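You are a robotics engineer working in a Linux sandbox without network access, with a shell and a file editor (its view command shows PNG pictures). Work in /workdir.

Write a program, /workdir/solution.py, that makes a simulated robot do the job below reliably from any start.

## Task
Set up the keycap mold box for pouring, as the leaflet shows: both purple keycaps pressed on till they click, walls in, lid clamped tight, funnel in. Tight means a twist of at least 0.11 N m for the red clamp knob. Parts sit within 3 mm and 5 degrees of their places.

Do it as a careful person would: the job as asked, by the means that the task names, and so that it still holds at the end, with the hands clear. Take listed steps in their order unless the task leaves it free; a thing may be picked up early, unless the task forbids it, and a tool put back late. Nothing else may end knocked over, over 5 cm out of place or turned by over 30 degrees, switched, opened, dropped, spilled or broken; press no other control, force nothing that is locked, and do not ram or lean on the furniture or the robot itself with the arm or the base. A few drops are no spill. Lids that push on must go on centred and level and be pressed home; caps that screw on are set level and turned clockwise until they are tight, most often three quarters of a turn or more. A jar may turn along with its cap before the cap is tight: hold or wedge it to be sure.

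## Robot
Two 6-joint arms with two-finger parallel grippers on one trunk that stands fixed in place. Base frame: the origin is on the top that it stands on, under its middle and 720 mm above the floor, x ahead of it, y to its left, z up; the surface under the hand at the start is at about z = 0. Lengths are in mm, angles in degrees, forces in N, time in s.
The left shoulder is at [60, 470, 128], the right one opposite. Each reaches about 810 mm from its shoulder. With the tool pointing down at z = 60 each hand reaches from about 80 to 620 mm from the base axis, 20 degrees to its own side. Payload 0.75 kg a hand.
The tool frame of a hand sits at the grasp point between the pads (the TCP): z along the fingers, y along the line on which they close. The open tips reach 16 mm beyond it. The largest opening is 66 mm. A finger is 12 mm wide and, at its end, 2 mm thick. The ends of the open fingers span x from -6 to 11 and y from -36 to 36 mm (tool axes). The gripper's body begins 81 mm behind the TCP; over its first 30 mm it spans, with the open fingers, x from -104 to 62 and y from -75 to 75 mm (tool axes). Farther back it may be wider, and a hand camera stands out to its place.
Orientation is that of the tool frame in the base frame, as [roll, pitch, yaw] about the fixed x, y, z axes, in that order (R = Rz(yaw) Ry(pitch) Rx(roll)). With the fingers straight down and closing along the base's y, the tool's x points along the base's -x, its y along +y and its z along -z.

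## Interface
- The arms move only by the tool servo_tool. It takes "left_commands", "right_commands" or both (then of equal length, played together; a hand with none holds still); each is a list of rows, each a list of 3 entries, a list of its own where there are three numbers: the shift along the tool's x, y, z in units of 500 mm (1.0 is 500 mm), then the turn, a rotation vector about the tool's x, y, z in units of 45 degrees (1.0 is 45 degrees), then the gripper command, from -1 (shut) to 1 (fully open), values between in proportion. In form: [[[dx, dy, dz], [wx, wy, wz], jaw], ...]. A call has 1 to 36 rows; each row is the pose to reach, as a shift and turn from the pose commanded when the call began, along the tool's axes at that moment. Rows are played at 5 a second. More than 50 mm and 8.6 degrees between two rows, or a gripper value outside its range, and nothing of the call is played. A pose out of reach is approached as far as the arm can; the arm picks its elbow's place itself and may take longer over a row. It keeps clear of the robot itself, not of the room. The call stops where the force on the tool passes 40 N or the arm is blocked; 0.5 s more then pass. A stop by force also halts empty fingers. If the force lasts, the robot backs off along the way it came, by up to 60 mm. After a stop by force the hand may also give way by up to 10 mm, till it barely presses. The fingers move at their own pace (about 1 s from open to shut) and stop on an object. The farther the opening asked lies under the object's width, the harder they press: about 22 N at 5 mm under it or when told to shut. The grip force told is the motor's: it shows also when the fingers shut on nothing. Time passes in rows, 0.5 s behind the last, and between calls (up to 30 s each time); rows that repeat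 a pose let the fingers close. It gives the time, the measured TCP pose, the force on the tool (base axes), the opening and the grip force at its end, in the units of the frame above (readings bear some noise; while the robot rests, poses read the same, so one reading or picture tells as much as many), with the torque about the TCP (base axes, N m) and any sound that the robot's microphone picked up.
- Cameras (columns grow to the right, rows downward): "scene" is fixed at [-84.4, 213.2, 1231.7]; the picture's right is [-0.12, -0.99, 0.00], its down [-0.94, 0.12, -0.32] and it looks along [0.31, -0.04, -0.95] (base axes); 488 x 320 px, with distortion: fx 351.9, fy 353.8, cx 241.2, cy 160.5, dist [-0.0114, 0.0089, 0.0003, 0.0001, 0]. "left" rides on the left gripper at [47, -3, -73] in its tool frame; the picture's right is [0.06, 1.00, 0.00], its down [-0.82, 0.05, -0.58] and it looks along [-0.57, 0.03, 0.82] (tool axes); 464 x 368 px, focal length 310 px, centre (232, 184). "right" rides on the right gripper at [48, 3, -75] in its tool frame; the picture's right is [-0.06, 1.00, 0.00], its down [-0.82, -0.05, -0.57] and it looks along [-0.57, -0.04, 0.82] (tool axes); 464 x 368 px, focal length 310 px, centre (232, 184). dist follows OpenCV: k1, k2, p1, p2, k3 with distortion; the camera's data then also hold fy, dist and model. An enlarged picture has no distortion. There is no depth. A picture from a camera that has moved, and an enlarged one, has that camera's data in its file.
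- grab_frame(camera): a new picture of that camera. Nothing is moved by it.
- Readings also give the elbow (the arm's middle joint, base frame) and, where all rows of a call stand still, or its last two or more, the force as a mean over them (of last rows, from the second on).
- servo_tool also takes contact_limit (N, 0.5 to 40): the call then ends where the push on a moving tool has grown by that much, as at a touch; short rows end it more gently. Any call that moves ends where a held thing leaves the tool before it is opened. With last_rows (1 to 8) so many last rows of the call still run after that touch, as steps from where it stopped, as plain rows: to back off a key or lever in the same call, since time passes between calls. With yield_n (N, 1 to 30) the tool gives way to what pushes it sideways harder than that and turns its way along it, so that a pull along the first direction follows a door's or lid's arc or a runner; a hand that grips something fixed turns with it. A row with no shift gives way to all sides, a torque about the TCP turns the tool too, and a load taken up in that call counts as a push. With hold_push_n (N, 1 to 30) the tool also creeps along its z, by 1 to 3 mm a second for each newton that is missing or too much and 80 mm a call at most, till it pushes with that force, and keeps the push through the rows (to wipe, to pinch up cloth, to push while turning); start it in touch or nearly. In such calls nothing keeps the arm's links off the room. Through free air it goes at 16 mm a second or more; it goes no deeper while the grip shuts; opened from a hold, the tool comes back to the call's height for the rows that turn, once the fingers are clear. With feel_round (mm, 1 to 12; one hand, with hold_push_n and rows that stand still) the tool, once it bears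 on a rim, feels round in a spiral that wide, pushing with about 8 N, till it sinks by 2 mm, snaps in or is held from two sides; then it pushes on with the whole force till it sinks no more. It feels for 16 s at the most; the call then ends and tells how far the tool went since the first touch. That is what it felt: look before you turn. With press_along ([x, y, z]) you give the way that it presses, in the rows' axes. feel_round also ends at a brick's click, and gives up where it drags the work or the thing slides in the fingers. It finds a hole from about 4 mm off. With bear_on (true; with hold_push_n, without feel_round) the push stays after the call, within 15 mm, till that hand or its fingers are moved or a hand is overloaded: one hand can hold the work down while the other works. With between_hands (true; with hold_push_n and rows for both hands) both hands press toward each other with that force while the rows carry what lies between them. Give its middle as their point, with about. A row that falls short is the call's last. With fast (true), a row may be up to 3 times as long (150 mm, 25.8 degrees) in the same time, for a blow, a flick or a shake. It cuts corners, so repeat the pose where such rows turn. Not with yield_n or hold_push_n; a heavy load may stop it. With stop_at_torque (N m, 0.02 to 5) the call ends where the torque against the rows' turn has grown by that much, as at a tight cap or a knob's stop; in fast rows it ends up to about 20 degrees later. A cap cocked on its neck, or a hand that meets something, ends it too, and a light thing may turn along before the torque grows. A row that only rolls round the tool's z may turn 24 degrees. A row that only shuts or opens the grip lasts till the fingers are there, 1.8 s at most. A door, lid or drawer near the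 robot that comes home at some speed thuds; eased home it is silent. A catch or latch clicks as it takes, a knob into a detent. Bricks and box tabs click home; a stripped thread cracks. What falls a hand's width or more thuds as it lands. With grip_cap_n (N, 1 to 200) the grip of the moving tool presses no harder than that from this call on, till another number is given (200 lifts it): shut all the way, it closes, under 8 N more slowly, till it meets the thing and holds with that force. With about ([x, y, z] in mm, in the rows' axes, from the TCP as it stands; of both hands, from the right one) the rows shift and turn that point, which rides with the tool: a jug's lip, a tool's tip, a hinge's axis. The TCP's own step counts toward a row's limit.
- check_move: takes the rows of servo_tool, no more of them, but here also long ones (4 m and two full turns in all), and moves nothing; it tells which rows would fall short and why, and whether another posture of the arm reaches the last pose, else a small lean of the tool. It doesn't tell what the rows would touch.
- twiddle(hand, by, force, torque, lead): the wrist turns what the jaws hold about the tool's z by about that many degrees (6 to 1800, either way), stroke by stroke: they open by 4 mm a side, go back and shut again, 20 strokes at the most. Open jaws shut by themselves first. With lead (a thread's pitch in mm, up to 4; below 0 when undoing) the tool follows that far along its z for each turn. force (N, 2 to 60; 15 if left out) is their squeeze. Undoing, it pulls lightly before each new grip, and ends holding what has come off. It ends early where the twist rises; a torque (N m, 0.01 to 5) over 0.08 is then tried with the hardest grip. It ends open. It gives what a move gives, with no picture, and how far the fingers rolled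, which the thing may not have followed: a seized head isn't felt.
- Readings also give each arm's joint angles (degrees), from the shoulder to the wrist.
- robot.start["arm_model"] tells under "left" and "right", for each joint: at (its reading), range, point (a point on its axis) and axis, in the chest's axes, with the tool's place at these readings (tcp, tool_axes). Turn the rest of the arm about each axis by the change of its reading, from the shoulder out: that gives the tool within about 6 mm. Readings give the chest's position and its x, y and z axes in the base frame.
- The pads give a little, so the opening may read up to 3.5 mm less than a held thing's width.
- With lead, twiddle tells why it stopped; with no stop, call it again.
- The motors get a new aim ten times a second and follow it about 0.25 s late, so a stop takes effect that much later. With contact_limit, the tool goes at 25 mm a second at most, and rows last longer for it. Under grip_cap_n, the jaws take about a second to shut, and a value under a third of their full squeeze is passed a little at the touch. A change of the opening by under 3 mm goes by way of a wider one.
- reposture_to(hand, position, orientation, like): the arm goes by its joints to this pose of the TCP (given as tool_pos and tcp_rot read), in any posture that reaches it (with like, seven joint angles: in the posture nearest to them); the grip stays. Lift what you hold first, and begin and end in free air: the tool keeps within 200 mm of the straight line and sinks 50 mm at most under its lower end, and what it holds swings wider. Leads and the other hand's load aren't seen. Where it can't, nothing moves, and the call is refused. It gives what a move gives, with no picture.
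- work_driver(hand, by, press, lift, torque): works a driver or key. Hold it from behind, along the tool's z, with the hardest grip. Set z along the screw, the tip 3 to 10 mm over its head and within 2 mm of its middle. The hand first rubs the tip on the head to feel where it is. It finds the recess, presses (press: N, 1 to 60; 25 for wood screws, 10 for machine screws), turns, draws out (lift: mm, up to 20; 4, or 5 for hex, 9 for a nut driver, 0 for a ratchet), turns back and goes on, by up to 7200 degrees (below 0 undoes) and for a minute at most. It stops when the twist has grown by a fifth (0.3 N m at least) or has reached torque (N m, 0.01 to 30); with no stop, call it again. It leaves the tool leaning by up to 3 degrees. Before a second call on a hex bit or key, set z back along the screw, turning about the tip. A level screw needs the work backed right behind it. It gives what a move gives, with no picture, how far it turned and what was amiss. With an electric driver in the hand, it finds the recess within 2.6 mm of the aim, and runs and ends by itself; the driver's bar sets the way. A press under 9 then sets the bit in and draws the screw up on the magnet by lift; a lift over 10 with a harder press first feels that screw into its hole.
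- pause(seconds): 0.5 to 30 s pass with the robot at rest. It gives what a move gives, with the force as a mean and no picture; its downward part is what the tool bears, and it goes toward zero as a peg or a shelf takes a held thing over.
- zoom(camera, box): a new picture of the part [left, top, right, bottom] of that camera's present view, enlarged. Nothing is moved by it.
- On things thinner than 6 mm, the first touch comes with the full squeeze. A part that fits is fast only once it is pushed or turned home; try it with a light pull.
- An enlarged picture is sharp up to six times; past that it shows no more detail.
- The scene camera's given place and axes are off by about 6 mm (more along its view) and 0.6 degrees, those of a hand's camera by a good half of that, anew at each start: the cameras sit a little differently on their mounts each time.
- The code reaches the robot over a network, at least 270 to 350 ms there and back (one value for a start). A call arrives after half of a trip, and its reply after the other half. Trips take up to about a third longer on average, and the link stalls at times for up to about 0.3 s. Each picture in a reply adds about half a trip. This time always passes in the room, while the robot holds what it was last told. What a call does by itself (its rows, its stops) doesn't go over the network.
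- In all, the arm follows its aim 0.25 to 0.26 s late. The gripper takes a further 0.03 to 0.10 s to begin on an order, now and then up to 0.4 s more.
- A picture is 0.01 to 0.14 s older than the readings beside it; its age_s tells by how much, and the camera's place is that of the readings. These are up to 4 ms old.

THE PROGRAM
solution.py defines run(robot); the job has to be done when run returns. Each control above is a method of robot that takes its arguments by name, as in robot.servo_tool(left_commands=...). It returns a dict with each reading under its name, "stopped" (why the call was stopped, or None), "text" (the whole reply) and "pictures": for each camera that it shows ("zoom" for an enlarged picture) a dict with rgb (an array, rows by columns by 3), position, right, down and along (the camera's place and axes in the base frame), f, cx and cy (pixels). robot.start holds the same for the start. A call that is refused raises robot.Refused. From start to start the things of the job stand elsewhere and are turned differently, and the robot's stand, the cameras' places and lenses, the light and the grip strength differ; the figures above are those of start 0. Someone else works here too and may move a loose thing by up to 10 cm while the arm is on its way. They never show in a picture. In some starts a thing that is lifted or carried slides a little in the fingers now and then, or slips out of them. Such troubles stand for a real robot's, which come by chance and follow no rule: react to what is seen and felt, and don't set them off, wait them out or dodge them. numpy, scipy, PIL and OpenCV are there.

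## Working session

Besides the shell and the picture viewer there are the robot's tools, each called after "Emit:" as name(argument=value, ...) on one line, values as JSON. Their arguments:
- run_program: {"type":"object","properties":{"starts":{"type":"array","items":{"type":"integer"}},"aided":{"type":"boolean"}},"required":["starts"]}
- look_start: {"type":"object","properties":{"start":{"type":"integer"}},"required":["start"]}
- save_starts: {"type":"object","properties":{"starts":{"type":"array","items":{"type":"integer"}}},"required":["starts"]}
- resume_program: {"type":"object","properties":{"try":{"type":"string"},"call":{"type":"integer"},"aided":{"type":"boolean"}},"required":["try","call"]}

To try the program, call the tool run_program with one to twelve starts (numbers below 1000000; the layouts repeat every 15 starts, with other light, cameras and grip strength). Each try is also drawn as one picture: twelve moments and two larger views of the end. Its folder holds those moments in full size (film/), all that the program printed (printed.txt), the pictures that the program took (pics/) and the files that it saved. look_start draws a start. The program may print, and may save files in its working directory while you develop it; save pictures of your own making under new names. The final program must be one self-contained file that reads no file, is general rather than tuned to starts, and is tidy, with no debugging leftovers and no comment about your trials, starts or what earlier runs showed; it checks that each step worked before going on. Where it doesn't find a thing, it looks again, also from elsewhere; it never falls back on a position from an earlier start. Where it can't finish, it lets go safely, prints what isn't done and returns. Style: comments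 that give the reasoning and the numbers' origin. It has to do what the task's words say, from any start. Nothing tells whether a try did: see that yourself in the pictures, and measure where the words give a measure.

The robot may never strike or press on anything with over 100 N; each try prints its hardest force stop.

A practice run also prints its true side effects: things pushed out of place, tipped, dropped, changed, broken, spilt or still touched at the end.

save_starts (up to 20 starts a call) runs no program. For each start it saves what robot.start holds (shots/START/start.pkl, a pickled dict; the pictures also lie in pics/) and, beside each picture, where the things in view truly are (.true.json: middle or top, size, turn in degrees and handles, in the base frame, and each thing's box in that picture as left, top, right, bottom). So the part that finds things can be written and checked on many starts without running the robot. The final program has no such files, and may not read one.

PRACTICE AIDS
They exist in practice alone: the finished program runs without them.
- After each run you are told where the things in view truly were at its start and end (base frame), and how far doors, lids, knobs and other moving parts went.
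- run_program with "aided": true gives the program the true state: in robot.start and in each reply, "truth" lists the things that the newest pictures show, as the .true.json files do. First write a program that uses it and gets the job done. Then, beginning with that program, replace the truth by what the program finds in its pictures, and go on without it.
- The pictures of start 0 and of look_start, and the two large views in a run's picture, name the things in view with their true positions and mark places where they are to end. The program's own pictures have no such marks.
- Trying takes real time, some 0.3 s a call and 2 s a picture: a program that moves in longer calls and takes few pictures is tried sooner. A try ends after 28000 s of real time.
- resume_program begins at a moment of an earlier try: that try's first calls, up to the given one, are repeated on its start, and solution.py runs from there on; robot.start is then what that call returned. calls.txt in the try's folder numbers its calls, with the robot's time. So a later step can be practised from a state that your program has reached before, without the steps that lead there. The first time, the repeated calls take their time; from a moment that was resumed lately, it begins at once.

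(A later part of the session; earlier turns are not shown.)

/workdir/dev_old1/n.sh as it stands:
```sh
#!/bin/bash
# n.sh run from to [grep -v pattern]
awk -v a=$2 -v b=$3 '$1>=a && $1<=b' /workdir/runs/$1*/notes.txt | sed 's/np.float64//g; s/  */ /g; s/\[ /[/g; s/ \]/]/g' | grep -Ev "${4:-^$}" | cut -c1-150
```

```bash
cd /workdir; ls runs | tail -15; cat dev/n.sh; cat dev/p9_job.py
```

```text
035_start4017
035_start4018
035_start4019
036_start4006
036_start4007
036_start4008
036_start4009
036_start4010
036_start4011
036_start4014
036_start4015
036_start4016
036_start4017
036_start4018
036_start4019
#!/bin/bash
# n.sh run from to [grep -v pattern]
awk -v a=$2 -v b=$3 '$1>=a && $1<=b' /workdir/runs/$1/notes.txt | sed 's/np.float64//g; s/  */ /g; s/\[ /[/g; s/ \]/]/g' | grep -Ev "${4:-^$}" | cut -c1-150
# ======================================================================================
# The job
# ======================================================================================

# Where a part is aimed at in one try after another, along and across the fingers' gap. The slots
# and holes forgive about 1.2 mm, and a picture tells the first of these two ways less well.
AIMS = [(0, 0), (0, 0), (1.3, 0), (-1.3, 0), (0, 1), (0, -1), (2.8, 0), (-2.8, 0)]
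TIGHT = 0.21        # N m as read: the 0.11 asked for, and up to 0.1 of the wrist's friction and noise
NEARLY_DOWN = 1850  # degrees of a knob, which then has 0.7 mm of its thread left


def blocked(arm):
    """Whether something holds the hand up. In free air it stays within 1.3 mm of its goal and reads up to 6 N."""
    return arm.pose[2, 3] - arm.goal[2, 3] > 2.3 and arm.push > 7


class Job(Planner):
    def __init__(self, robot):
        super().__init__(robot)
        self.lost = None        # where a part left the fingers that hasn't been seen since
        self.tried = []         # where parts were when the hands set out to take them
        self.misses = 0         # how often the part in work has missed its place
        self.turned = [0, 0]    # how far each knob has been screwed on, in degrees
        self.twists = [0, 0]    # the torque with which each was last tightened, as read

    # ---------------------------------------------------------------- taking a part

    def find(self, kind):
        """The handiest loose part of a kind. If none is known, look from ever more places."""
        def known():
            return [thing for thing in self.loose if thing.kind is kind]

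        def bother(thing):
            failures = sum(norm(thing.middle - point) < 30 for point in self.tried)
            return norm(thing.middle - self.mold.middle) + 300 * failures + 1000 * (thing.score < 0.2)

        near = self.mold.middle
        if self.lost is not None:
            near, self.lost = self.lost * (1, 1, 0), None
            self.loose = [thing for thing in self.loose if thing.kind is not kind]
            self.notice(kind, self.overview())
            for picture in self.views(near, 1, 260):
                self.notice(kind, picture)
                show(picture, [one.solid for one in known()], "where lost")
        if not known():
            self.notice(kind, self.overview())
        # At 290 mm a hand's camera sees 430 by 340 mm, so these views overlap by half.
        grid = np.array(list(itertools.product((110, 280, 450), range(-250, 600, 165), [10])))
        for point in sorted(grid, key=lambda point: norm(point - near)):
            if not known():
                for picture in self.views(point, 1, 290):
                    self.notice(kind, picture)
                    show(picture, [one.solid for one in known()], "sweep")
        if not known():
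            raise Trouble(f"no {kind.name} is to be seen")
        thing = min(known(), key=bother)
        self.tried.append(thing.middle)
        return thing

    def notice_anew(self, thing, picture):
        """The part as a picture shows it, however it lies now, or None. Someone may have moved it."""
        self.loose.remove(thing)
        if thing.kind is LID:
            seen = [thing] * self.locate(thing, picture)
            self.loose += seen
        else:
            seen = self.notice(thing.kind, picture)
        show(picture, [one.solid for one in seen] + [self.board.solid], f"{thing.kind.name} {[round(one.score, 2) for one in seen]}")
        return min(seen, key=lambda one: norm(one.middle - thing.middle), default=None)

    def find_again(self, thing, picture):
        """Find a part anew in a hand's picture, and in an enlarged one if it doesn't plainly stand upright."""
        self.locate_board(picture)
        found = self.notice_anew(thing, picture)
        if found and (found.score < 0.7 or tilt(found.pose) > 8):
            picture = picture.arm.look_at(found.corners, 40)
            found = self.notice_anew(found, picture)
        if not found:
            self.mirages.append(thing)
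            raise Trouble(f"the {thing.kind.name} isn't where it was")
        self.settle(found, picture, 3)
        if norm(found.middle - thing.middle) < 20:      # the earlier view, from another side, may have told more
            self.settle(thing, picture, 3)
            note("  earlier", thing.score, tilt(thing.pose), "new", found.score, tilt(found.pose))
            if thing.score > found.score + 0.03:
                found.pose, found.score = thing.pose, thing.score
        return found

    def get_over(self, thing, place):
        """Bring a hand over a part, planning anew with each look at it. Gives the part and the plan."""
        plan = self.plan(thing, place)
        if plan is None:        # a closer look may show that it lies otherwise
            for picture in self.views(thing.middle, 3):
                thing = self.find_again(thing, picture)
                if plan := self.plan(thing, place, picture.arm):
                    break
        for _ in range(4):
            if plan is None:
                break
            arm, before = plan.arm, thing.middle
            self.use(arm)
            arm.jaw = OPEN
            self.travel(arm, drawn_back(plan.pick))
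            thing = self.find_again(thing, arm.look())
            plan = self.plan(thing, place, arm)
            if plan and plan.arm is arm and norm(thing.middle - before) < 30:
                return thing, plan
        raise Trouble(f"no grasp takes the {thing.kind.name} to its place")

    def pick(self, thing, place):
        """Take a part up, in a grasp that brings it to its place or on its way there. Gives the arm."""
        thing, plan = self.get_over(thing, place)
        kind, arm, grasp = thing.kind, plan.arm, plan.grasp
        arm.jaw = plan.opening
        self.travel(arm, drawn_back(plan.pick))
        arm.move(plan.pick @ shift(z=-32))
        arm.set_jaw(plan.opening)
        picture = arm.look_at(thing.corners, 30)
        self.settle(thing, picture, 4)
        show(picture, [thing.solid], f"close {thing.score:.2f}")
        if thing.score < 0.75:
            thing = self.find_again(thing, picture)
        T = min((thing.pose @ twin @ grasp.pose for twin in kind.twins), key=lambda T: apart(T, plan.pick)[1])
        note("pick", kind.name, arm.side, round(plan.cost, 1), "score", thing.score, "lean", 180 - tilt(T), "tilt", tilt(thing.pose), "height", self.height(thing), d6(T, plan.pick))
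        truth(thing, arm)
        distance, turned = apart(T, plan.pick)
        if thing.score < 0.45 or distance > 10 or turned > 18:
            raise Trouble(f"the {kind.name} doesn't lie as it seemed")
        for deeper in (0, 2.5):
            arm.approach(T @ shift(z=deeper), -32 * T[:3, 2], stay=True)
            note("  at", d6(arm.pose, T))
            arm.set_jaw(0)
            note("  grip", arm.opening, arm.reply[arm.side + "_grip_force"], d6(arm.pose, T))
            # A keycap narrows upward, so under 15.6 mm the fingers hold it so high up that it slips out easily.
            if deeper or kind is not KEYCAP or not 11 < arm.opening < 15.6:
                break
            arm.set_jaw(plan.opening)
        # The pads give, so the opening reads up to 3.5 mm less than the part's width.
        if not -3.6 < arm.opening - grasp.width < 2:
            raise Trouble(f"the fingers didn't close on the {kind.name} as they should")
        self.loose.remove(thing)
        arm.grasp, arm.source = grasp, T @ inv(grasp.pose)
        held = inv(arm.pose) @ arm.source
        held[1, 3] = inv(grasp.pose)[1, 3]      # the fingers centre the part between them
        arm.load = Thing(kind.shape, held, kind)
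        arm.move(shift(z=14) @ T, 5)
        arm.move(shift(z=60) @ T, 15)
        if not self.see_load(arm, arm.look_at(apply(arm.pose, arm.load.corners), 40), 0.5):
            self.put_aside(arm, place)
            raise Trouble(f"the {kind.name} wasn't in the fingers as it should be")
        self.tried.pop()
        self.failed.clear()
        return arm

    @staticmethod
    def check_grip(arm):
        if arm.opening < 2:     # the thinnest part is 5 mm
            raise Trouble(f"the {arm.load.kind.name} has slipped out of the fingers")

    def see_load(self, arm, picture, doubt=0.2, caught=False):
        """Find how far the part has slid in the fingers. Tells whether it is seen there.

        It slides straight down, or up when it is pressed, and sags if it is held off its middle. A wall
        that was `caught` at one end may have turned either way. A picture tells depth and turns
        poorly, so the rest of the pose counts as known to `doubt` mm and degrees.
        """
        def slid(by, sag):
            start = shift(z=by) @ pads @ turn(EY, sag) @ inv(pads) @ held
            spread = doubt, doubt, 1, doubt, doubt + (caught or sag != 0), 2 * doubt
            return fit(load.shape, start, view, 3, spread, load.kind.paint)

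        self.check_grip(arm)
        load, plumb = arm.load, swing(arm.pose[:3, 2], -EZ) @ arm.pose
        view, held = picture.seen_from(plumb), inv(plumb) @ arm.pose @ load.pose
        pads = inv(plumb) @ arm.pose @ shift(TIP_X, 0, TIP_Z - 5)
        lever = pads[0, 3] - apply(held, load.kind.middle)[0]
        best = slid(0, 0)
        note("  in hand", round(best.score, 2), best.count, d6(best.pose, held), "opening", arm.opening)
        if caught:
            turned = best_of(slid(by, sag) for by in (-3, 0) for sag in np.arange(-24.5, 25, 3.5))
            note("  turned?", round(turned.score, 2), turned.count, d6(turned.pose, held))
            if turned.score > best.score + 0.02:
                best = turned
        elif best.score < 0.9:
            sags = np.sign(lever) * np.arange(0, 11, 3.5) if abs(lever) > 5.5 else [0]
            moved = best_of(slid(by, sag) for by in (-3, 0, 2.5, 5, 8, 11) for sag in sags)
            note("  slid?", round(moved.score, 2), moved.count, d6(moved.pose, held))
            if moved.score > max(best.score + 0.06, 0.5):
                best = moved
        show(picture, [(load.shape, plumb @ best.pose)], f"held {best.score:.2f}")
        truth(load, arm, self.mold, inv(arm.pose) @ plumb @ best.pose)
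        if best.score > 0.45:
            load.pose = inv(arm.pose) @ plumb @ best.pose
        return best.score > 0.45

    # ---------------------------------------------------------------- letting go of it

    def let_go(self, arm, spare=RELEASE):
        """Ease the press, open the fingers a little and draw them back."""
        arm.go_on(shift(z=-0.5) @ arm.pose, step=4)
        arm.load = None
        arm.set_jaw(min(arm.grasp.width + spare, OPEN))
        self.withdraw(arm)

    @staticmethod
    def withdraw(arm):
        T = arm.pose
        arm.move(T @ shift(z=-15), 5)
        arm.move(drawn_back(T), 15)

    def set_down(self, arm, T):
        """Lower the held part till it touches, which should be near the tool pose T, and let go of it."""
        wall = arm.load.kind in WALLS
        arm.approach(shift(z=12) @ T, 18 * EZ)
        # A wall that is held by its edges would tip in the fingers under a press, and it stands only within 4 degrees.
        for height in range(6, -1 if wall and arm.grasp.width > 5 else -9, -2):
            arm.go_on(shift(z=height) @ T)
            # A part that has turned in the fingers touches early, and is pressed level.
            if blocked(arm) and (height < 0 or arm.push > 14):
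                break
        self.check_grip(arm)
        self.loose.append(Thing(arm.load.shape, arm.pose @ arm.load.pose, arm.load.kind))
        note("  set down at", height)
        truth(self.loose[-1], arm)
        self.let_go(arm, 16 if wall else RELEASE)
        truth(self.loose[-1], arm)

    def put_aside(self, arm, place):
        """Set the held part down on a free spot, so that it can be taken anew."""
        self.rise(arm)
        station = self.station_for(arm, place)
        note("station", station[:3, 3], tilt(station), station is arm.source)
        self.travel(arm, above(station @ inv(arm.load.pose), apply(station, arm.load.shape.corners)[:, 2].min()))
        self.see_load(arm, arm.look())
        self.set_down(arm, station @ inv(arm.load.pose))

    # ---------------------------------------------------------------- putting it in

    def see_both(self, arm):
        """Find the held part and the mold in one picture, so that the arm's errors drop out.

        Tells whether the part sits in the fingers as it should.
        """
        picture = arm.look()
        sits = self.see_load(arm, picture)
        before = self.mold.pose
        if not self.locate(self.mold, picture, [(arm.load.shape, arm.pose @ arm.load.pose)]):
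            self.rise(arm)
            self.seek_mold()
            raise Trouble("the mold wasn't where it had been")
        if apart(self.mold.pose, before)[0] > 20:
            raise Trouble("the mold has been moved")
        return sits

    def tool_at(self, arm, place, height):
        """The tool's pose that holds the part this far above a place."""
        return self.mold.pose @ shift(z=height) @ place @ inv(arm.load.pose)

    def miss(self, arm, place):
        """How far the held part is beside a place, at the worst end of its foot, and how far above it."""
        kind = arm.load.kind
        foot = kind.shape.corners[kind.shape.corners[:, 2] < 1] * (not kind.round)
        off = apply(inv(self.mold.pose) @ arm.pose @ arm.load.pose, foot) - apply(place, foot)
        return np.linalg.norm(off[:, :2], axis=1).max(), off[:, 2].mean()

    def line_up(self, arm, place):
        """Bring the held part just above where it goes in. Tells whether it still sits in the fingers as it should."""
        kind = arm.load.kind
        T = above(self.tool_at(arm, place, 0), self.mold.pose[2, 3] + place[2, 3])
        if kind is LID:     # it hides the mold, so the look is taken from beside it
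            T = max((shift(z=up) @ T @ shift(y=y) for y in (85, -85) for up in (20, 0)),
                    key=lambda P: min(arm.room(P), self.clearance(P, OPEN, load=arm.load), 8))
        self.travel(arm, T)
        if not self.see_both(arm):
            return False
        for _ in range(3):
            arm.approach(self.tool_at(arm, place, kind.entry + 4), 18 * self.mold.pose[:3, 2])
            if not (self.see_load(arm, arm.look()) if kind is LID else self.see_both(arm)):
                return False
            note("  lined up", np.array(self.miss(arm, place)))
< truncated lines 300-319 >
...cks at 12 to 20 N
            arm.clicked = False
            for height in range(-3, -25, -3):
                self.press(arm, place, height)
                if arm.clicked or arm.push > 24:
                    break
            return arm.clicked
        height = kind.entry
        while height > kind.seat - 9:
            # Short steps where it may catch, and at the end, where a stiff posture adds 7 N with each mm.
            height -= 5 if kind.seat + 7 < height < kind.entry - 10 else 2
            if not self.press(arm, place, height):
                continue
            if self.miss(arm, place)[1] < kind.seat + 1.5:
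                if arm.push > 12:
                    break
            # Circling frees what is caught, but the long wall would only turn in the fingers till it is half in.
            elif kind is LONG_WALL and height > 12 or self.press(arm, place, height, circle=2.5):
                break
        # The heights are known to about 1.5 mm, so a part that stops 2.6 mm high is caught on something.
        return self.miss(arm, place)[1] < kind.seat + 2.6

    def insert(self, arm, place):
        """Put the held part into its place and let go of it. Tells whether that could be done in this grasp."""
        kind = arm.load.kind
        # A lid that catches at one end turns in the fingers, which a picture hardly shows.
        for _ in range(2 if kind is LID else 4):
            twin = self.place_options(arm, kind, arm.load.pose, arm.grasp.width, self.mold.pose @ place, lenient=1.5)[1]
            if twin is None or not arm.grasp.direct:
                break
            aim = place @ twin @ shift(*AIMS[self.misses % len(AIMS)])
            if not self.line_up(arm, aim):
                break
            if self.push_home(arm, aim):
                self.let_go(arm)
                return True
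            self.misses += 1
            arm.move(self.tool_at(arm, aim, kind.entry + 15), 5)
            if not self.see_load(arm, arm.look(), 0.4 if kind in WALLS else 0.7, caught=kind in WALLS):
                break
        return False

    def height_in_place(self, kind, place, picture):
        """How far above its place a picture shows a part, or None if it doesn't show it there."""
        expected = shift(z=kind.seat / 2) @ place
        if not self.locate(self.mold, picture, [(kind.shape, self.mold.pose @ expected)]):
            return None
        in_front = [] if kind is KNOB else [(self.mold.shape, np.eye(4))]
        view = picture.seen_from(self.mold.pose)
        part = fit(kind.shape, expected, view, 4, (0.5, 0.5, 4, 1, 1, 1), kind.paint, in_front)
        note("  in place", round(part.score, 2), part.count, d6(part.pose, place))
        show(picture, [(kind.shape, self.mold.pose @ part.pose)], "after")
        off = difference(part.pose, place)
        return off[2] if part.score > 0.5 and norm(off[:2]) < 2.5 and tilt(part.pose) < 4 else None

    def seen_below(self, height, kind, place, arm=None):
        """Whether a part is seen in its place and lower than a height, by an arm that is there or from other sides."""
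        if arm is not None:
            arm.set_jaw(OPEN)
        for picture in itertools.chain([arm.look()] if arm else [], self.views(apply(self.mold.pose, place[:3, 3]), 2)):
            seen = self.height_in_place(kind, place, picture)
            if seen is not None and seen < height:
                return True
        return False

    def bring(self, kind, place):
        """Bring a part into its place, from wherever it is now. It may have to be set down on the way."""
        for _ in range(5):
            arm = next((arm for arm in self.arms if arm.load is not None), None)
            if arm is None:
                # What slipped out over the mold may have fallen into place; a keycap has to click, though.
                near = self.lost is not None and norm(self.lost - self.mold.middle) < 150
                if near and kind is not KEYCAP and self.seen_below(kind.seat + 2.5, kind, place):
                    self.lost = None
                    return
                arm = self.pick(self.find(kind), place)
            self.use(arm)
            if not self.insert(arm, place):
                self.put_aside(arm, place)
                continue
            self.lost = self.mold.middle
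            if not self.seen_below(kind.seat + 2.5, kind, place, arm):
                break
            self.lost = None
            return
        raise Trouble(f"the {kind.name} doesn't get into its place")

    # ---------------------------------------------------------------- screwing the knobs down

    def over_knob(self, knob):
        """The tool's pose, with its axis on the stud, in which the fingertips reach 7 mm down a knob's side."""
        height = max(THREAD - self.turned[knob] / 360, 0)
        return self.mold.pose @ KNOB.places[knob] @ shift(z=height + KNOB_HEIGHT - 7 + TIP_Z) @ turn(EY, 180)

    def look_at_knob(self, knob):
        """Bring a hand over a knob and look at it. Gives the arm and the rolls of the wrist that it may take."""
        T = self.over_knob(knob)
        arm, rolls = max(((arm, self.roll_range(arm, T)) for arm in self.arms),
                         key=lambda way: len(way[1]) + min(way[0].room(T), 10) - apart(way[0].pose, T)[0] / 40)
        if not rolls:
            raise Trouble("there is no room for a hand at the knob")
        # The camera looks along the tool's -x, and should have the rest of the mold in view.
        view = max((arm.rolled(T, roll) for roll in rolls), key=lambda P: P[:3, 0] @ (T[:3, 3] - self.mold.middle))
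        self.use(arm)
        arm.jaw = OPEN
        self.travel(arm, drawn_back(view))
        height = self.height_in_place(KNOB, KNOB.places[knob], arm.look())
        note("  knob", knob, arm.side, rolls[0], rolls[-1], height, self.turned)
        if height is None or apart(T, self.over_knob(knob))[0] > 20:
            self.seek_mold()
            raise Trouble("the knob wasn't where it had been")
        if height > max(THREAD - self.turned[knob] / 360, 0) + 3:      # it has not followed the fingers
            self.turned[knob] = 360 * max(THREAD - height, 0)
        return arm, rolls

    def carry_mold(self, knob, way):
        """Move the mold about this way, by a knob that is on its thread. It is lifted over the board's edge."""
        def gap(step):
            T = shift(z=BOARD_TOP + 2) @ flat(step @ self.mold.pose)
            return min(3, *(min(other.shape.distance(apply(inv(other.pose) @ T, self.mold.shape.corners)),
                                self.mold.shape.distance(apply(inv(T), other.corners)))
                            for other in self.things(self.mold)))

        arm, rolls = self.look_at_knob(knob)
        step = max((shift(*apply(turn(EZ, aside), way)) for aside in (0, 20, -20, 40, -40)), key=gap)
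        note("  carrying the mold", step[:3, 3], gap(step))
        self.grip_knob(arm, knob, np.clip(arm.joints[5], rolls[0], rolls[-1]), 0)
        for T in [shift(z=10) @ arm.pose, shift(z=10) @ step @ arm.pose, step @ arm.pose]:
            arm.move(T, 3)
            truth(Thing(KNOB.shape, shift(z=TIP_Z + 7) @ turn(EY, 180), KNOB), arm, self.mold)
        self.mold.pose = step @ self.mold.pose
        self.release_knob(arm, 0)
        self.withdraw(arm)

    def get_over_knob(self, knob):
        """Get ready to turn a knob. Within 105 mm of the mast's axis a hand can hardly turn, so the mold is moved."""
        outward = self.over_knob(knob)[:3, 3] * (1, 1, 0)
        if norm(outward) < 105 and self.turned[1 - knob] > 720:
            self.carry_mold(1 - knob, (118 - norm(outward)) * unit(outward))
        arm, rolls = self.look_at_knob(knob)
        if len(rolls) < 8:
            raise Trouble("there is no room to turn the knob")
        return arm, rolls

    def grip_knob(self, arm, knob, roll, depth):
        """Grip a knob with the wrist rolled back, and bear down on it so that the mold doesn't turn along."""
        arm.jaw = KNOB_OPENING
        arm.roll(arm.joints[5] - roll, 23)
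        T = arm.rolled(self.over_knob(knob), roll)
        if apart(arm.pose, T)[0] > 2:
            arm.approach(T, 22 * EZ, stay=True)
        arm.set_jaw(0)
        note("  gripped", arm.opening, d6(arm.pose, T))
        if abs(arm.opening - 24.5) > 3:
            raise Trouble("the fingers didn't close on the knob as they should")
        arm.goal = arm.pose
        if depth:
            arm.go_on(shift(z=-depth) @ arm.goal)

    @staticmethod
    def release_knob(arm, depth):
        if depth:
            arm.go_on(shift(z=depth) @ arm.goal)
        arm.set_jaw(KNOB_OPENING)

    def spin(self, knob, limit):
        """Turn a knob on by up to three turns, to `limit` degrees in all at the most. Tells whether it resisted."""
        arm, rolls = self.get_over_knob(knob)
        free = True
        for _ in range(min(6, int(np.ceil(950 / (rolls[-1] - rolls[0]))))):
            stroke = min(rolls[-1] - rolls[0], limit - self.turned[knob])
            if not free or stroke < 10:
                break
            # A push is needed only to catch the thread, and when the knob is about to get tight.
            depth = 0 if 0 < self.turned[knob] < NEARLY_DOWN - 10 else 3
            self.grip_knob(arm, knob, rolls[-1], depth)
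            start = arm.joints[5]
            # Near the end the stroke stops at less, as a tight knob may take the mold along with under 0.12 N m.
            free = arm.roll(stroke, 10 if depth else 12, stop_at_torque=0.08 if depth and self.turned[knob] else 0.12)
            self.turned[knob] += start - arm.joints[5]
            note("  stroke", start - arm.joints[5], free, arm.twist, arm.opening, arm.push)
            truth(Thing(KNOB.shape, shift(z=TIP_Z + 7) @ turn(EY, 180), KNOB), arm, self.mold)
            self.release_knob(arm, depth * free)
        self.withdraw(arm)
        return not free

    def wrench(self, knob):
        """Turn a knob on in steps of 2 degrees, till two readings show that it is tight. Tells whether they did."""
        arm, rolls = self.get_over_knob(knob)
        self.grip_knob(arm, knob, np.clip(arm.joints[5], rolls[0] + 35, rolls[-1]), 4)
        start, readings = arm.joints[5], 0
        for _ in range(16):
            if readings < 2:
                arm.roll(2, 2)
                readings += (arm.twist > TIGHT) + (arm.twist > TIGHT + 0.1)       # that much can't be noise
                note("  fine", arm.twist, arm.aim[5] - arm.joints[5], arm.push)
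        self.turned[knob] += start - arm.joints[5]
        self.twists[knob] = arm.twist
        truth(Thing(KNOB.shape, shift(z=TIP_Z + 7) @ turn(EY, 180), KNOB), arm, self.mold)
        self.release_knob(arm, 4)
        self.withdraw(arm)
        return readings >= 2

    def run_down(self, knob):
        """Screw a knob on till it is just above the lid."""
        for _ in range(14):
            if self.turned[knob] > NEARLY_DOWN - 10 or (self.spin(knob, NEARLY_DOWN) and self.wrench(knob)):
                return
        raise Trouble("the knob doesn't go down its thread")

    def tighten(self, knob, resists):
        """Screw a knob down till it is tight, and see that it is on the lid then."""
        for _ in range(8):
            if (resists or self.spin(knob, np.inf)) and self.wrench(knob):
                if not self.seen_below(2.5, KNOB, KNOB.places[knob]):
                    raise Trouble("the knob is stiff, but not down on the lid")
                return
            resists = False
        raise Trouble("the knob doesn't get tight")

    def clamp(self):
        """Tighten the knobs in turn, to keep the lid level. The second may ease the first, which is tried again."""
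        near, far = sorted((0, 1), key=lambda knob: norm(self.over_knob(knob)[:2, 3]))
        for knob in (far, near):
            self.persist(3, self.run_down, knob)
        for knob, resists in ((far, False), (near, False), (far, True)):
            self.persist(3, self.tighten, knob, resists)

    # ---------------------------------------------------------------- going on when a step fails

    def rise(self, arm):
        """Bring a hand, with what it holds, up to where it is clear of everything."""
        if arm.load is not None:
            low = apply(arm.pose, arm.load.corners)[:, 2].min()
            if low < CLEAR_HEIGHT - 10:
                arm.move(above(arm.pose, low), 8)
        elif arm.pose[2, 3] < CLEAR_HEIGHT + TIP_Z - 5:
            self.withdraw(arm)

    def recover(self):
        """Find out whether a part is still held, free an empty hand and raise both."""
        for arm in self.arms:
            if arm.load is not None:
                arm.set_jaw(0)
                if arm.opening < 2:
                    self.lost, arm.load = arm.pose[:3, 3], None
            else:
                self.failed.append(arm.pose)
            if arm.load is None and arm.jaw == 0:
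                arm.set_jaw(min(arm.opening + RELEASE, OPEN))
            self.rise(arm)

    def persist(self, tries, step, *arguments):
        """Try a step till it works."""
        for attempt in range(tries):
            self.ways = None
            try:
                if attempt:
                    print(f"Trying again, as {reason}.")
                    self.recover()
                for arm in self.arms:
                    if attempt > 1 and arm.load is None:    # from there it takes another way
                        self.park(arm)
                return step(*arguments)
            except (Trouble, self.robot.Refused) as error:
                reason = str(error)
                note("TROUBLE", reason)
                dump(self)
        raise Trouble(reason)

    def install(self, kind, place):
        note("=====", kind.name)
        self.misses = 0
        self.persist(10, self.bring, kind, place)
        self.mold.shape.add(knob_room() if kind is KNOB else kind.shape, place)
        self.fitted.append((kind, place))

    def leave(self):
        """Set down what is still held, and draw both arms back."""
        self.recover()
        for arm in self.arms:
            if arm.load is not None:
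                self.put_aside(arm, arm.load.kind.places[0])
            self.park(arm)


def work(robot):
    job = Job(robot)
    steps = [(f"{kind.name} in place", functools.partial(job.install, kind, place))
             for kind in KINDS for place in kind.places]
    steps.insert(-1, ("knobs tight", job.clamp))
    try:
        job.persist(3, job.get_ready)
        while steps:
            steps[0][1]()
            del steps[0]
        print("The mold box is ready for pouring. Its knobs held {:.2f} and {:.2f} N m, as read.".format(*job.twists))
    except Trouble as trouble:
        print(f"Stopped, as {trouble}. Not done:", ", ".join(name for name, _ in steps))
    try:
        job.persist(3, job.leave)
    except Trouble as trouble:
        print(f"The arms are not drawn back, as {trouble}.")
```

```bash
cd /workdir; cat dev/exp12.py; for s in 4006 4009 4011; do echo == $s; cat runs/036_start$s/printed.txt | tail -20; wc runs/036_start$s/notes.txt; done
```

```text
def work(robot):
    J = Job(robot); J.persist(3, J.get_ready)
    rng = np.random.default_rng(int(abs(robot.start['pictures']['scene']['position'][0]) * 100))
    def holder(): return next((a for a in J.arms if a.load is not None), None)
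    def get_direct(kind):
        place = kind.places[0]
        for _ in range(5):
            arm = holder() or J.pick(J.find(kind), place)
            if arm.grasp.direct and J.place_options(arm, kind, arm.load.pose, arm.grasp.width, J.mold.pose @ place, lenient=1.5)[1] is not None: return arm
            J.put_aside(arm, place)
        raise Trouble("too many stations")
    def flip():
        place = FUNNEL.places[0]; every = FUNNEL.grasps
        FUNNEL.grasps = [g for g in every if g.width > 20] + grasps((0, 0, 35), 42, (3,), (-105, 105), direct=False)
        t = J.find(FUNNEL)
        spots = np.unique([s.middle[:2].round(1) for s in J.stations(t)], axis=0)
        goals = [FUNNEL.resting(turn(EZ, y) @ turn(EX, 143), np.r_[p, J.ground(np.r_[p, 0])]) for p in spots for y in range(0, 360, 60)]
        def best(arm, grasp, thing):
            if grasp.pose[2, 2] < 0.2: return np.inf, None, None
            return min(((*J.place_options(arm, FUNNEL, inv(grasp.pose), 42, g, thing), g) for g in goals), key=lambda o: o[0])
        J.finishing_cost = lambda arm, grasp, thing, place: best(arm, grasp, thing)[0]
        try:
            for _ in range(4):
                arm = holder() or J.pick(J.find(FUNNEL), place)
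                c, twin, g = best(arm, arm.grasp, None)
                if c < np.inf:
                    J.station_for = lambda arm, place: g @ twin
                    try: J.put_aside(arm, place)
                    finally: del J.station_for
                    return
                J.put_aside(arm, place)
        finally:
            FUNNEL.grasps = every; del J.finishing_cost
    def funnel():
        J.persist(4, flip); note("FLIPPED")
        J.loose = [t for t in J.loose if t.kind is not FUNNEL]
        arm = J.persist(8, get_direct, FUNNEL); note("FUNNEL HELD")
        J.put_aside(arm, FUNNEL.places[0])
    def drop(kind, near, spread, height, lean, yaw):
        arm = J.persist(4, get_direct, kind)
        for _ in range(600):
            p = near(arm) * (1, 1, 0) + apply(turn(EZ, rng.uniform(0, 360)), rng.uniform(*spread) * EX)
            P = shift(*(p + (0, 0, height))) @ turn(apply(turn(EZ, rng.uniform(0, 360)), EX), lean) @ turn(EZ, rng.uniform(-yaw, yaw)) @ flat(pose(arm.source[:3, :3]))
            T = P @ inv(arm.load.pose)
            low = apply(shift(z=9 - height) @ P, np.vstack([kind.shape.corners * (s, 1, 1) for s in np.linspace(0, 1, 12)]))
            gap = min(o.shape.distance(apply(inv(o.pose), low)) for o in J.things() if o is not J.board)
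            if gap > 4 and arm.room(T) > 2 and arm.room(shift(z=70) @ T) > 2 and J.clearance(T, OPEN, load=arm.load) > 3 and p[0] > 120: break
        J.rise(arm); J.travel(arm, shift(z=70) @ T); arm.move(T, 10)
        arm.load = None; arm.set_jaw(OPEN); arm.move(shift(z=80) @ T, 15); note("DROPPED", kind.name, p)
        return arm, T
    def lid():
        arm, T = drop(LID, lambda arm: arm.source[:3, 3], (35, 100), 26, 0, 35)
        J.loose.append(Thing(LID.shape, arm.source, LID))
        arm = J.persist(8, get_direct, LID); note("LID HELD")
        J.put_aside(arm, LID.places[0])
    def knob():
        arm, T = drop(KNOB, lambda arm: J.mold.middle, (60, 130), 95, 25, 180)
        J.lost = T[:3, 3]; J.tried = [t.middle for t in J.loose if t.kind is KNOB] * 12
        J.install(KNOB, KNOB.places[0])
    for step in (funnel, lid, knob):
        try:
            note("=====", step.__name__); J.tried = []
            step(); print(step.__name__, "ok;", end=" ")
        except Trouble as e:
            print(step.__name__, "FAILED", e, end="; ")
            try: J.persist(2, J.leave)
            except Trouble as e: print("leave", e)
    J.persist(3, J.leave)
== 4006
funnel ok; Trying again, as the lid isn't where it was.
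Trying again, as the lid isn't where it was.
lid ok; Trying again, as the knob doesn't get into its place.
Trying again, as no grasp takes the knob to its place.
Trying again, as no grasp takes the knob to its place.
Trying again, as the knob doesn't get into its place.
Trying again, as the knob doesn't get into its place.
Trying again, as the knob doesn't get into its place.
Trying again, as the knob doesn't get into its place.
Trying again, as the knob doesn't lie as it seemed.
Trying again, as the knob doesn't lie as it seemed.
knob FAILED the knob doesn't get into its place;   762  6774 37358 runs/036_start4006/notes.txt
== 4009
funnel ok; Trying again, as the lid isn't where it was.
lid ok; Trying again, as the knob doesn't get into its place.
Trying again, as the left arm was stopped on its way (stopped in row 10 (left hand): the held thing left the tool; the commanded pose is now the measured one).
Trying again, as the knob doesn't get into its place.
Trying again, as no grasp takes the knob to its place.
Trying again, as the knob isn't where it was.
knob ok;   514  4549 24996 runs/036_start4009/notes.txt
== 4011
Trying again, as the funnel isn't where it was.
Trying again, as the funnel isn't where it was.
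Trying again, as the funnel isn't where it was.
funnel FAILED the funnel isn't where it was; lid FAILED the left arm was stopped on its way (stopped in row 5 (left hand): the held thing left the tool; the commanded pose is now the measured one); Trying again, as the knob doesn't get into its place.
knob ok;   206  1802 10006 runs/036_start4011/notes.txt
```

```bash
cd /workdir; grep -n "=====\|DROPPED\|TROUBLE" runs/036_start4011/notes.txt | cut -c1-160; echo; grep -n "=====\|DROPPED\|TROUBLE" runs/036_start4006/notes.txt | cut -c1-160;  sed -n 298,322p dev/p9_job.py; cat dev/p4a_kinds.py
```

```text
41:43 ===== funnel
73:83 TROUBLE the funnel isn't where it was
77:94 TROUBLE the funnel isn't where it was
81:106 TROUBLE the funnel isn't where it was
84:117 TROUBLE the funnel isn't where it was
85:118 ===== lid
107:139 ===== knob
133:169 DROPPED knob [191.5 281.5   0. ]
134:169 ===== knob
202:225 TROUBLE the knob doesn't get into its place

39:49 ===== funnel
164:209 ===== lid
185:231 DROPPED lid [226.47 -15.17   0.  ]
189:233 TROUBLE the lid isn't where it was
196:247 TROUBLE the lid isn't where it was
245:297 ===== knob
270:320 DROPPED knob [146.32 212.82   0.  ]
271:320 ===== knob
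337:380 TROUBLE the knob doesn't get into its place
356:400 TROUBLE no grasp takes the knob to its place
374:407 TROUBLE no grasp takes the knob to its place
440:455 TROUBLE the knob doesn't get into its place
507:516 TROUBLE the knob doesn't get into its place
584:583 TROUBLE the knob doesn't get into its place
651:643 TROUBLE the knob doesn't get into its place
683:669 TROUBLE the knob doesn't lie as it seemed
705:681 TROUBLE the knob doesn't lie as it seemed
762:727 TROUBLE the knob doesn't get into its place
        """Lower the held part into its place. Tells whether it got there."""
        kind = arm.load.kind
        if kind is KEYCAP:      # it clicks at 12 to 20 N
            arm.clicked = False
            for height in range(-3, -25, -3):
                self.press(arm, place, height)
                if arm.clicked or arm.push > 24:
                    break
            return arm.clicked
        height = kind.entry
        while height > kind.seat - 9:
            # Short steps where it may catch, and at the end, where a stiff posture adds 7 N with each mm.
            height -= 5 if kind.seat + 7 < height < kind.entry - 10 else 2
            if not self.press(arm, place, height):
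                continue
            if self.miss(arm, place)[1] < kind.seat + 1.5:
                if arm.push > 12:
                    break
            # Circling frees what is caught, but the long wall would only turn in the fingers till it is half in.
            elif kind is LONG_WALL and height > 12 or self.press(arm, place, height, circle=2.5):
                break
        # The heights are known to about 1.5 mm, so a part that stops 2.6 mm high is caught on something.
        return self.miss(arm, place)[1] < kind.seat + 2.6

    def insert(self, arm, place):
# ======================================================================================
# The kinds of parts: how each looks, may lie and may be held, and where it goes
# ======================================================================================

Rest = collections.namedtuple("Rest", "attitude period")            # a way to lie; it repeats every `period` of yaw
Grasp = collections.namedtuple("Grasp", "pose width cost direct")   # the tool's pose in the part's frame


def grasps(point, width, bites, leans, closing=EY, approach=-EZ, direct=True, price=0.0):
    """Grasps whose fingertips end a bite beyond a point. A lean below zero lowers the camera's side.

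    Only direct ones are fit for putting the part in; the others serve to set a fallen part upright.
    """
    found = []
    for lean, bite in itertools.product(leans, bites):
        along = apply(turn(closing, lean), approach)
        tool = pose(np.c_[np.cross(closing, along), closing, along], point) @ shift(-TIP_X, 0, bite - TIP_Z)
        cost = price + ((abs(lean) / 15) ** 1.5 if direct else 3) + 0.6 * (bites[0] - bite)
        found.append(Grasp(tool, width, cost, direct))
    return found


def edge_grasps(width, closing):
    """Grasps of a wall that lies flat. A fingertip's corner, 4.9 mm from its middle, all but touches the table."""
    return [grasp for lean in np.radians((-54, -46, 0, 36)) for grasp in
            grasps((0, 0, WALL_HEIGHT / 2), width, [(2.2 - 4.9 * abs(np.sin(lean))) / np.cos(lean)], [np.degrees(lean)],
                   closing, -EY, direct=False)]


def round_turns(count):
    return [turn(EZ, 360 * k / count) for k in range(count)]


class Kind:
    """`twins` are the turns that leave a part the same. `entry` is how far above its place it first
    meets what it goes into, and `seat` how far above its place pressing alone brings it."""

    def __init__(self, name, shape, paint, twins, rests, holds, places, entry, seat=0.0):
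        self.name, self.shape, self.paint, self.grasps = name, shape, paint, holds
        self.places, self.entry, self.seat = places, entry, seat
        self.rests = [Rest(*rest) for rest in rests]
        self.twins, self.round = twins, len(twins) > 4
        corners = shape.corners
        self.middle = (corners.min(0) + corners.max(0)) / 2
        self.radius = np.linalg.norm(corners - self.middle, axis=1).max()

    @staticmethod
    def attitudes(rest, step):
        return [turn(EZ, yaw) @ rest.attitude for yaw in range(0, rest.period, step)]

    def levelled(self, T):
        """The resting attitude that is nearest to a pose."""
        if self.round:
            attitudes = [turn(EZ, heading(T[:3, 2]) + 90) @ rest.attitude for rest in self.rests]
            return min(attitudes, key=lambda attitude: angle(attitude[:3, 2], T[:3, 2]))
        ups = [T[:3, :3] @ (rest.attitude @ twin)[2, :3] for rest in self.rests for twin in self.twins]
        return swing(max(ups, key=lambda up: up[2]), EZ) @ pose(T[:3, :3])

    def resting(self, attitude, point):
        """The pose of a part that rests at the height of a point, with its middle over it."""
        lowest = apply(attitude, self.shape.corners)[:, 2].min() - self.shape.corners[:, 2].min()
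        return shift(*(point - np.r_[apply(attitude, self.middle)[:2], lowest])) @ attitude


UPRIGHT = np.eye(4)
LEANS = (-36, -24, -12, 0, 12, 24, 36)
STEEP = (-84, -66, -48, 48, 66, 84)
LID_LEVEL = PLATE_TOP + WALL_HEIGHT
LID_TOP = LID_LEVEL + LID_THICKNESS
SLOT_DEPTH = POST_TOP - PLATE_TOP
WALL_TWINS = round_turns(2) + [shift(z=WALL_HEIGHT) @ turn(axis, 180) for axis in (EX, EY)]
WALL_RESTS = [(UPRIGHT, 180), (turn(EX, 90), 180), (turn(EY, 90), 180)]

# The angles of the rests are those at which two points of the shape touch the table. Parts may slide
# in the fingers, so each is gripped as far down as the things round it allow. A keycap that stands
# askew right beside something can be lifted out by its corners.
KEYCAP = Kind("keycap", keycap_shape(), Paint(272, 18, 0.22), round_turns(4),
              [(UPRIGHT, 90), (turn(EX, 98.8), 360), (turn(EX, 131), 360)],
              grasps((0, 0, 5), 16.5, (4.3, 2.5, 1), LEANS)
              + [grasp for x in (4, -4) for grasp in grasps((x, 0, 5), 16.5, (4.3, 2.5, 1), LEANS[1:-1], price=2.5)]
              + grasps((0, 0, 5), 16.5, (2.5, 0), (-126, -105, *STEEP, 105, 126), direct=False)
              + grasps((0, 0, 5), 24, (4.3, 2.5), [0], unit(EX + EY), direct=False, price=3),
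              [shift(x, 0, 18.5) for x in (STEM_X, -STEM_X)], 4)
# The long wall is held 8 mm off its middle, so that the hand's camera sees both its ends. If it has
# fallen, it is taken by its edges and stood on one end, then taken by its faces and stood upright.
LONG_WALL = Kind("long wall", wall_shape(81), Paint(163, 16, 0.22), WALL_TWINS, WALL_RESTS,
                 grasps((-8, 0, 25), 5, (9, 6, 3), LEANS[1:-1])
                 + grasps((-8, 0, 25), 5, (9, 6), (-36, 36), direct=False) + edge_grasps(WALL_HEIGHT, EZ),
                 [shift(0, y, PLATE_TOP) for y in (24, -24)], SLOT_DEPTH)
SHORT_WALL = Kind("short wall", wall_shape(41), Paint(22, 5.5, 0.58), WALL_TWINS, WALL_RESTS,
                  grasps((0, 0, 25), 5, (3, 1), LEANS) + edge_grasps(WALL_HEIGHT, EZ) + edge_grasps(41, EX),
                  [shift(x, 0, PLATE_TOP) @ turn(EZ, 90) for x in (44, -44)], SLOT_DEPTH)
LID = Kind("lid", lid_shape(), None, round_turns(2), [(UPRIGHT, 180)],
           grasps((0, 0, 3), 56.4, (7, 4.5, 2), LEANS),
           [shift(z=LID_LEVEL)], STUD_TOP - LID_LEVEL)
KNOB = Kind("knob", knob_shape(), Paint(2, 7, 0.38), round_turns(24),
            [(UPRIGHT, 1), (turn(EX, 90), 360), (turn(EX, 180), 1)],
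            grasps((0, 0, 7), 25.5, (4, 2), LEANS)
            + grasps((0, 0, 8), 25.5, (3,), (-150, -120, *STEEP, 105, 138, 180), direct=False),
            [shift(x, 0, LID_TOP) for x in (STUD_X, -STUD_X)], STUD_TOP - LID_TOP, seat=THREAD)
# A funnel that stands on its rim is taken by its spout and laid on its side first.
FUNNEL = Kind("funnel", funnel_shape(), Paint(44, 7, 0.52), round_turns(24),
              [(UPRIGHT, 1), (turn(EX, 63), 360), (turn(EX, 180), 1)],
              grasps((0, 0, 36.5), 42, (4,), (-48, *LEANS, 48)) + grasps((0, 0, 36.5), 42, (4,), STEEP, direct=False)
              + grasps((0, 0, 4), 12, (4,), (-144, -132, 132, 144, 180), direct=False),
              [shift(z=LID_TOP - SPOUT)], SPOUT)
WALLS = (LONG_WALL, SHORT_WALL)
KINDS = [KEYCAP, LONG_WALL, SHORT_WALL, LID, KNOB, FUNNEL]      # in the leaflet's order
```

```bash
cd /workdir; sed -n 41,84p runs/036_start4011/notes.txt | sed 's/np.float64//g; s/  */ /g' | cut -c1-170; echo ......; sed -n 133,206p runs/036_start4011/notes.txt | sed 's/np.float64//g; s/  */ /g' | cut -c1-170
```

```text
43 ===== funnel
46 v017 funnel [(0.91)]
46 free 0.99 348 [-0.11 -0.12 -3.14 0.12 0.04 0.21] tilt 1.03 z -0.26
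46 level 0.0 0.99 [ 0.36 -0.62 -2.9 -0.4 -0.84 36.38] z -0.02
46 leaning 0.99 [-0.09 -0.08 -2.81 0.16 0.01 1.48] tilt 1.05
46 free 0.99 348 [-2.78 0.48 -3.72 -1.15 2.49 1.14] tilt 0.77 z -0.2
46 level 0.0 0.99 [-2.49 0.07 -3.54 -2.28 1.53 31.81] z -0.02
46 leaning 0.99 [-2.91 0.54 -3.48 -1.09 2.66 2.37] tilt 0.95
46 earlier 0.99 0.01 new 0.99 0.01
50 free 0.99 348 [-0.21 0.02 0.2 0.03 -0.1 0.01] tilt 0.1 z 0.18
50 level 0.0 0.98 [ -0.26 -0. 0.17 0. -0.01 -113.95] z 0.15
50 leaning 0.99 [-0.21 0. 0.17 0.01 -0.1 -0.24] tilt 0.09
50 v018 close 0.98
50 pick funnel right 18.9 score 0.98 lean 23.99 tilt 0.01 height 0.15 [-0.98 0.41 0.17 -0. -0.02 6.06]
52 short 0.55 2.29
53 short 0.27 1.64
54 short 0.1 0.57
55 short 0.0 0.65
56 at [ 0.72 -0.32 0.41 -0.02 -0.18 -0.13]
57 grip 41.1 22.4 [ 1.22 -0.32 0.61 -0.02 -0.18 -0.23]
60 in hand 0.97 330 [-0.43 0.21 -0.42 -0.2 0.11 -0. ] opening 41.1
60 v019 held 0.97
61 station [242.04 222.49 12.24] 63.0 False
63 in hand 0.89 330 [ 0. 0.01 -0.03 -0. -0. -0. ] opening 41.1
63 slid? 0.87 365 [3.83 0.03 4.18 0.01 8.2 0.09]
63 v020 held 0.89
65 short 0.55 8.43
66 short 0.27 5.53
67 short 0.1 1.3
68 short 0.0 2.6
76 set down at -8
83 v021 funnel []
83 TROUBLE the funnel isn't where it was
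91 v022 sweep
93 v023 funnel [(0.73)]
94 v024 funnel []
94 TROUBLE the funnel isn't where it was
103 v025 sweep
105 v026 funnel [(0.73)]
106 v027 funnel []
106 TROUBLE the funnel isn't where it was
115 v028 sweep
117 v029 funnel []
117 TROUBLE the funnel isn't where it was
......
169 DROPPED knob [191.5 281.5 0. ]
169 ===== knob
171 located 0.85 1217 [ 0.75 1.19 -0.85 -0.36 0.04 -0.27] free 0.86 
171 v039 located 0.85
171 in place 0.0 217 [ 0.13 0.06 1.94 -0.02 0.05 0. ]
171 v040 after
173 located 0.79 1444 [-0.59 -1.41 1.33 -0.15 -0.01 0.36] free 0.79 
173 v041 located 0.79
173 in place 0.08 295 [ 0.3 0.27 2.08 -0.11 0.09 -0. ]
173 v042 after
182 v043 where lost
184 v044 knob [(0.74), (0.72)]
185 v045 knob [(0.9)]
185 free 0.95 232 [-0.75 0.22 3.21 -1.11 -0.79 -0.01] tilt 4.27 z 7.48
185 level 7.0 0.95 [ -1.16 0.59 2.61 3.73 0.44 -124.18] z 6.88
185 leaning 0.95 [-0.62 0.24 3.37 -1.12 -1.55 0.04] tilt 4.94
185 free 0.94 232 [-0.11 -2.09 3.29 -5.76 -3.47 -0.36] tilt 4.76 z 7.51
185 level 7.0 0.95 [ -0.72 -1.94 2.65 -1.91 5.17 -111.53] z 6.87
185 leaning 0.94 [-0.08 -2.03 3.51 -5.72 -3.81 -0.29] tilt 5.07
185 earlier 0.95 0.02 new 0.95 0.02
189 free 0.92 248 [-0.1 -0.18 -1.52 0.34 1.23 -0.02] tilt 1.29 z 5.36
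189 level 7.0 0.93 [ -0.44 0.2 0.08 -0.03 0.02 -168.9 ] z 6.96
189 leaning 0.93 [-0.67 0.25 0.25 -0.02 1.32 -6.89] tilt 1.33
189 v046 close 0.93
189 pick knob left 0.4 score 0.93 lean 0.01 tilt 0.01 height -0.05 [-0.6 0.06 0.08 -0.01 0. -3.89]
191 short 0.55 1.03
192 short 0.27 0.65
193 short 0.1 0.81
194 short 0.0 0.86
195 at [ 0.48 0.46 -0.27 0. 0.01 0.1 ]
196 grip 24.8 23.1 [ 0.69 0.46 -0.07 0. 0.01 0.11]
199 in hand 0.91 234 [-0.56 0.03 1.86 0.11 0.38 -0. ] opening 24.8
199 v047 held 0.91
199 tight travel -3.95
201 in hand 0.8 233 [-0.04 -0.05 0.13 0. 0.02 0. ] opening 24.8
201 slid? 0.8 233 [ 0.07 -0.06 -0.11 0. 0. 0. ]
201 v048 held 0.80
201 located 0.75 860 [ 0.83 0.91 -0.74 0.58 -0.29 -0.16] free 0.75 
201 v049 located 0.75
203 short 0.55 0.53
204 short 0.27 0.89
205 short 0.1 0.92
206 short 0.0 0.99
207 in hand 0.79 233 [-0.04 -0.01 0.04 0.01 0.02 0.01] opening 24.8
207 slid? 0.81 233 [ 0.06 -0.02 -0.19 0.01 0. 0.01]
207 v050 held 0.79
207 located 0.83 583 [ 0.01 -0.16 -0.02 0.12 0. 0.08] free 0.79 
207 v051 located 0.83
207 lined up [ 0.56 15.4 ]
208 down 10.0 0.0 False [ 1.07 10.77] [-0.5, -0.3, 4.1]
209 down 8.0 0.0 False [0.39 7.99] [-0.3, 0.5, 3.3]
210 down 6.0 0.0 False [0.79 5.82] [-1.8, -0.3, 4.0]
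211 down 4.0 0.0 False [0.51 3.51] [0.4, -1.3, 3.9]
212 down 2.0 0.0 False [0.53 1.88] [-2.2, -0.4, 4.4]
213 down 0.0 0.0 False [0.45 0.19] [0.0, 0.0, 4.2]
214 down -2.0 0.0 False [ 0.67 -2.27] [-2.1, 0.5, 5.3]
215 down -4.0 0.0 False [ 0.65 -4.1 ] [-1.6, 0.4, 4.9]
221 located 0.75 969 [ 0.15 0.15 -0.06 -0.02 0.04 -0.05] free 0.75 
221 v052 located 0.75
221 in place 0.16 246 [-0.22 0.16 2.79 -0.19 -0.26 -0. ]
221 v053 after
223 located 0.86 1216 [-0.6 0.76 0.01 -0.3 0.46 -0.2 ] free 0.86 
223 v054 located 0.86
223 in place 0.5 204 [-0.08 -0.24 -2.06 0.33 -0.11 0. ]
223 v055 after
225 located 0.77 1468 [-0.41 -1.71 0.67 -0.27 -0.16 0.33] free 0.77 
225 v056 located 0.77
225 in place 0.08 295 [ 0.31 0.28 1.54 -0.11 0.14 -0. ]
225 v057 after
225 TROUBLE the knob doesn't get into its place
227 located 0.86 1240 [ 0.85 1.4 -1.3 -0. -0.06 -0.47] free 0.85 
227 v058 located 0.86
227 in place 0.54 214 [-0.15 0.05 -3.02 -0.04 -0.14 0. ]
227 v059 after
```

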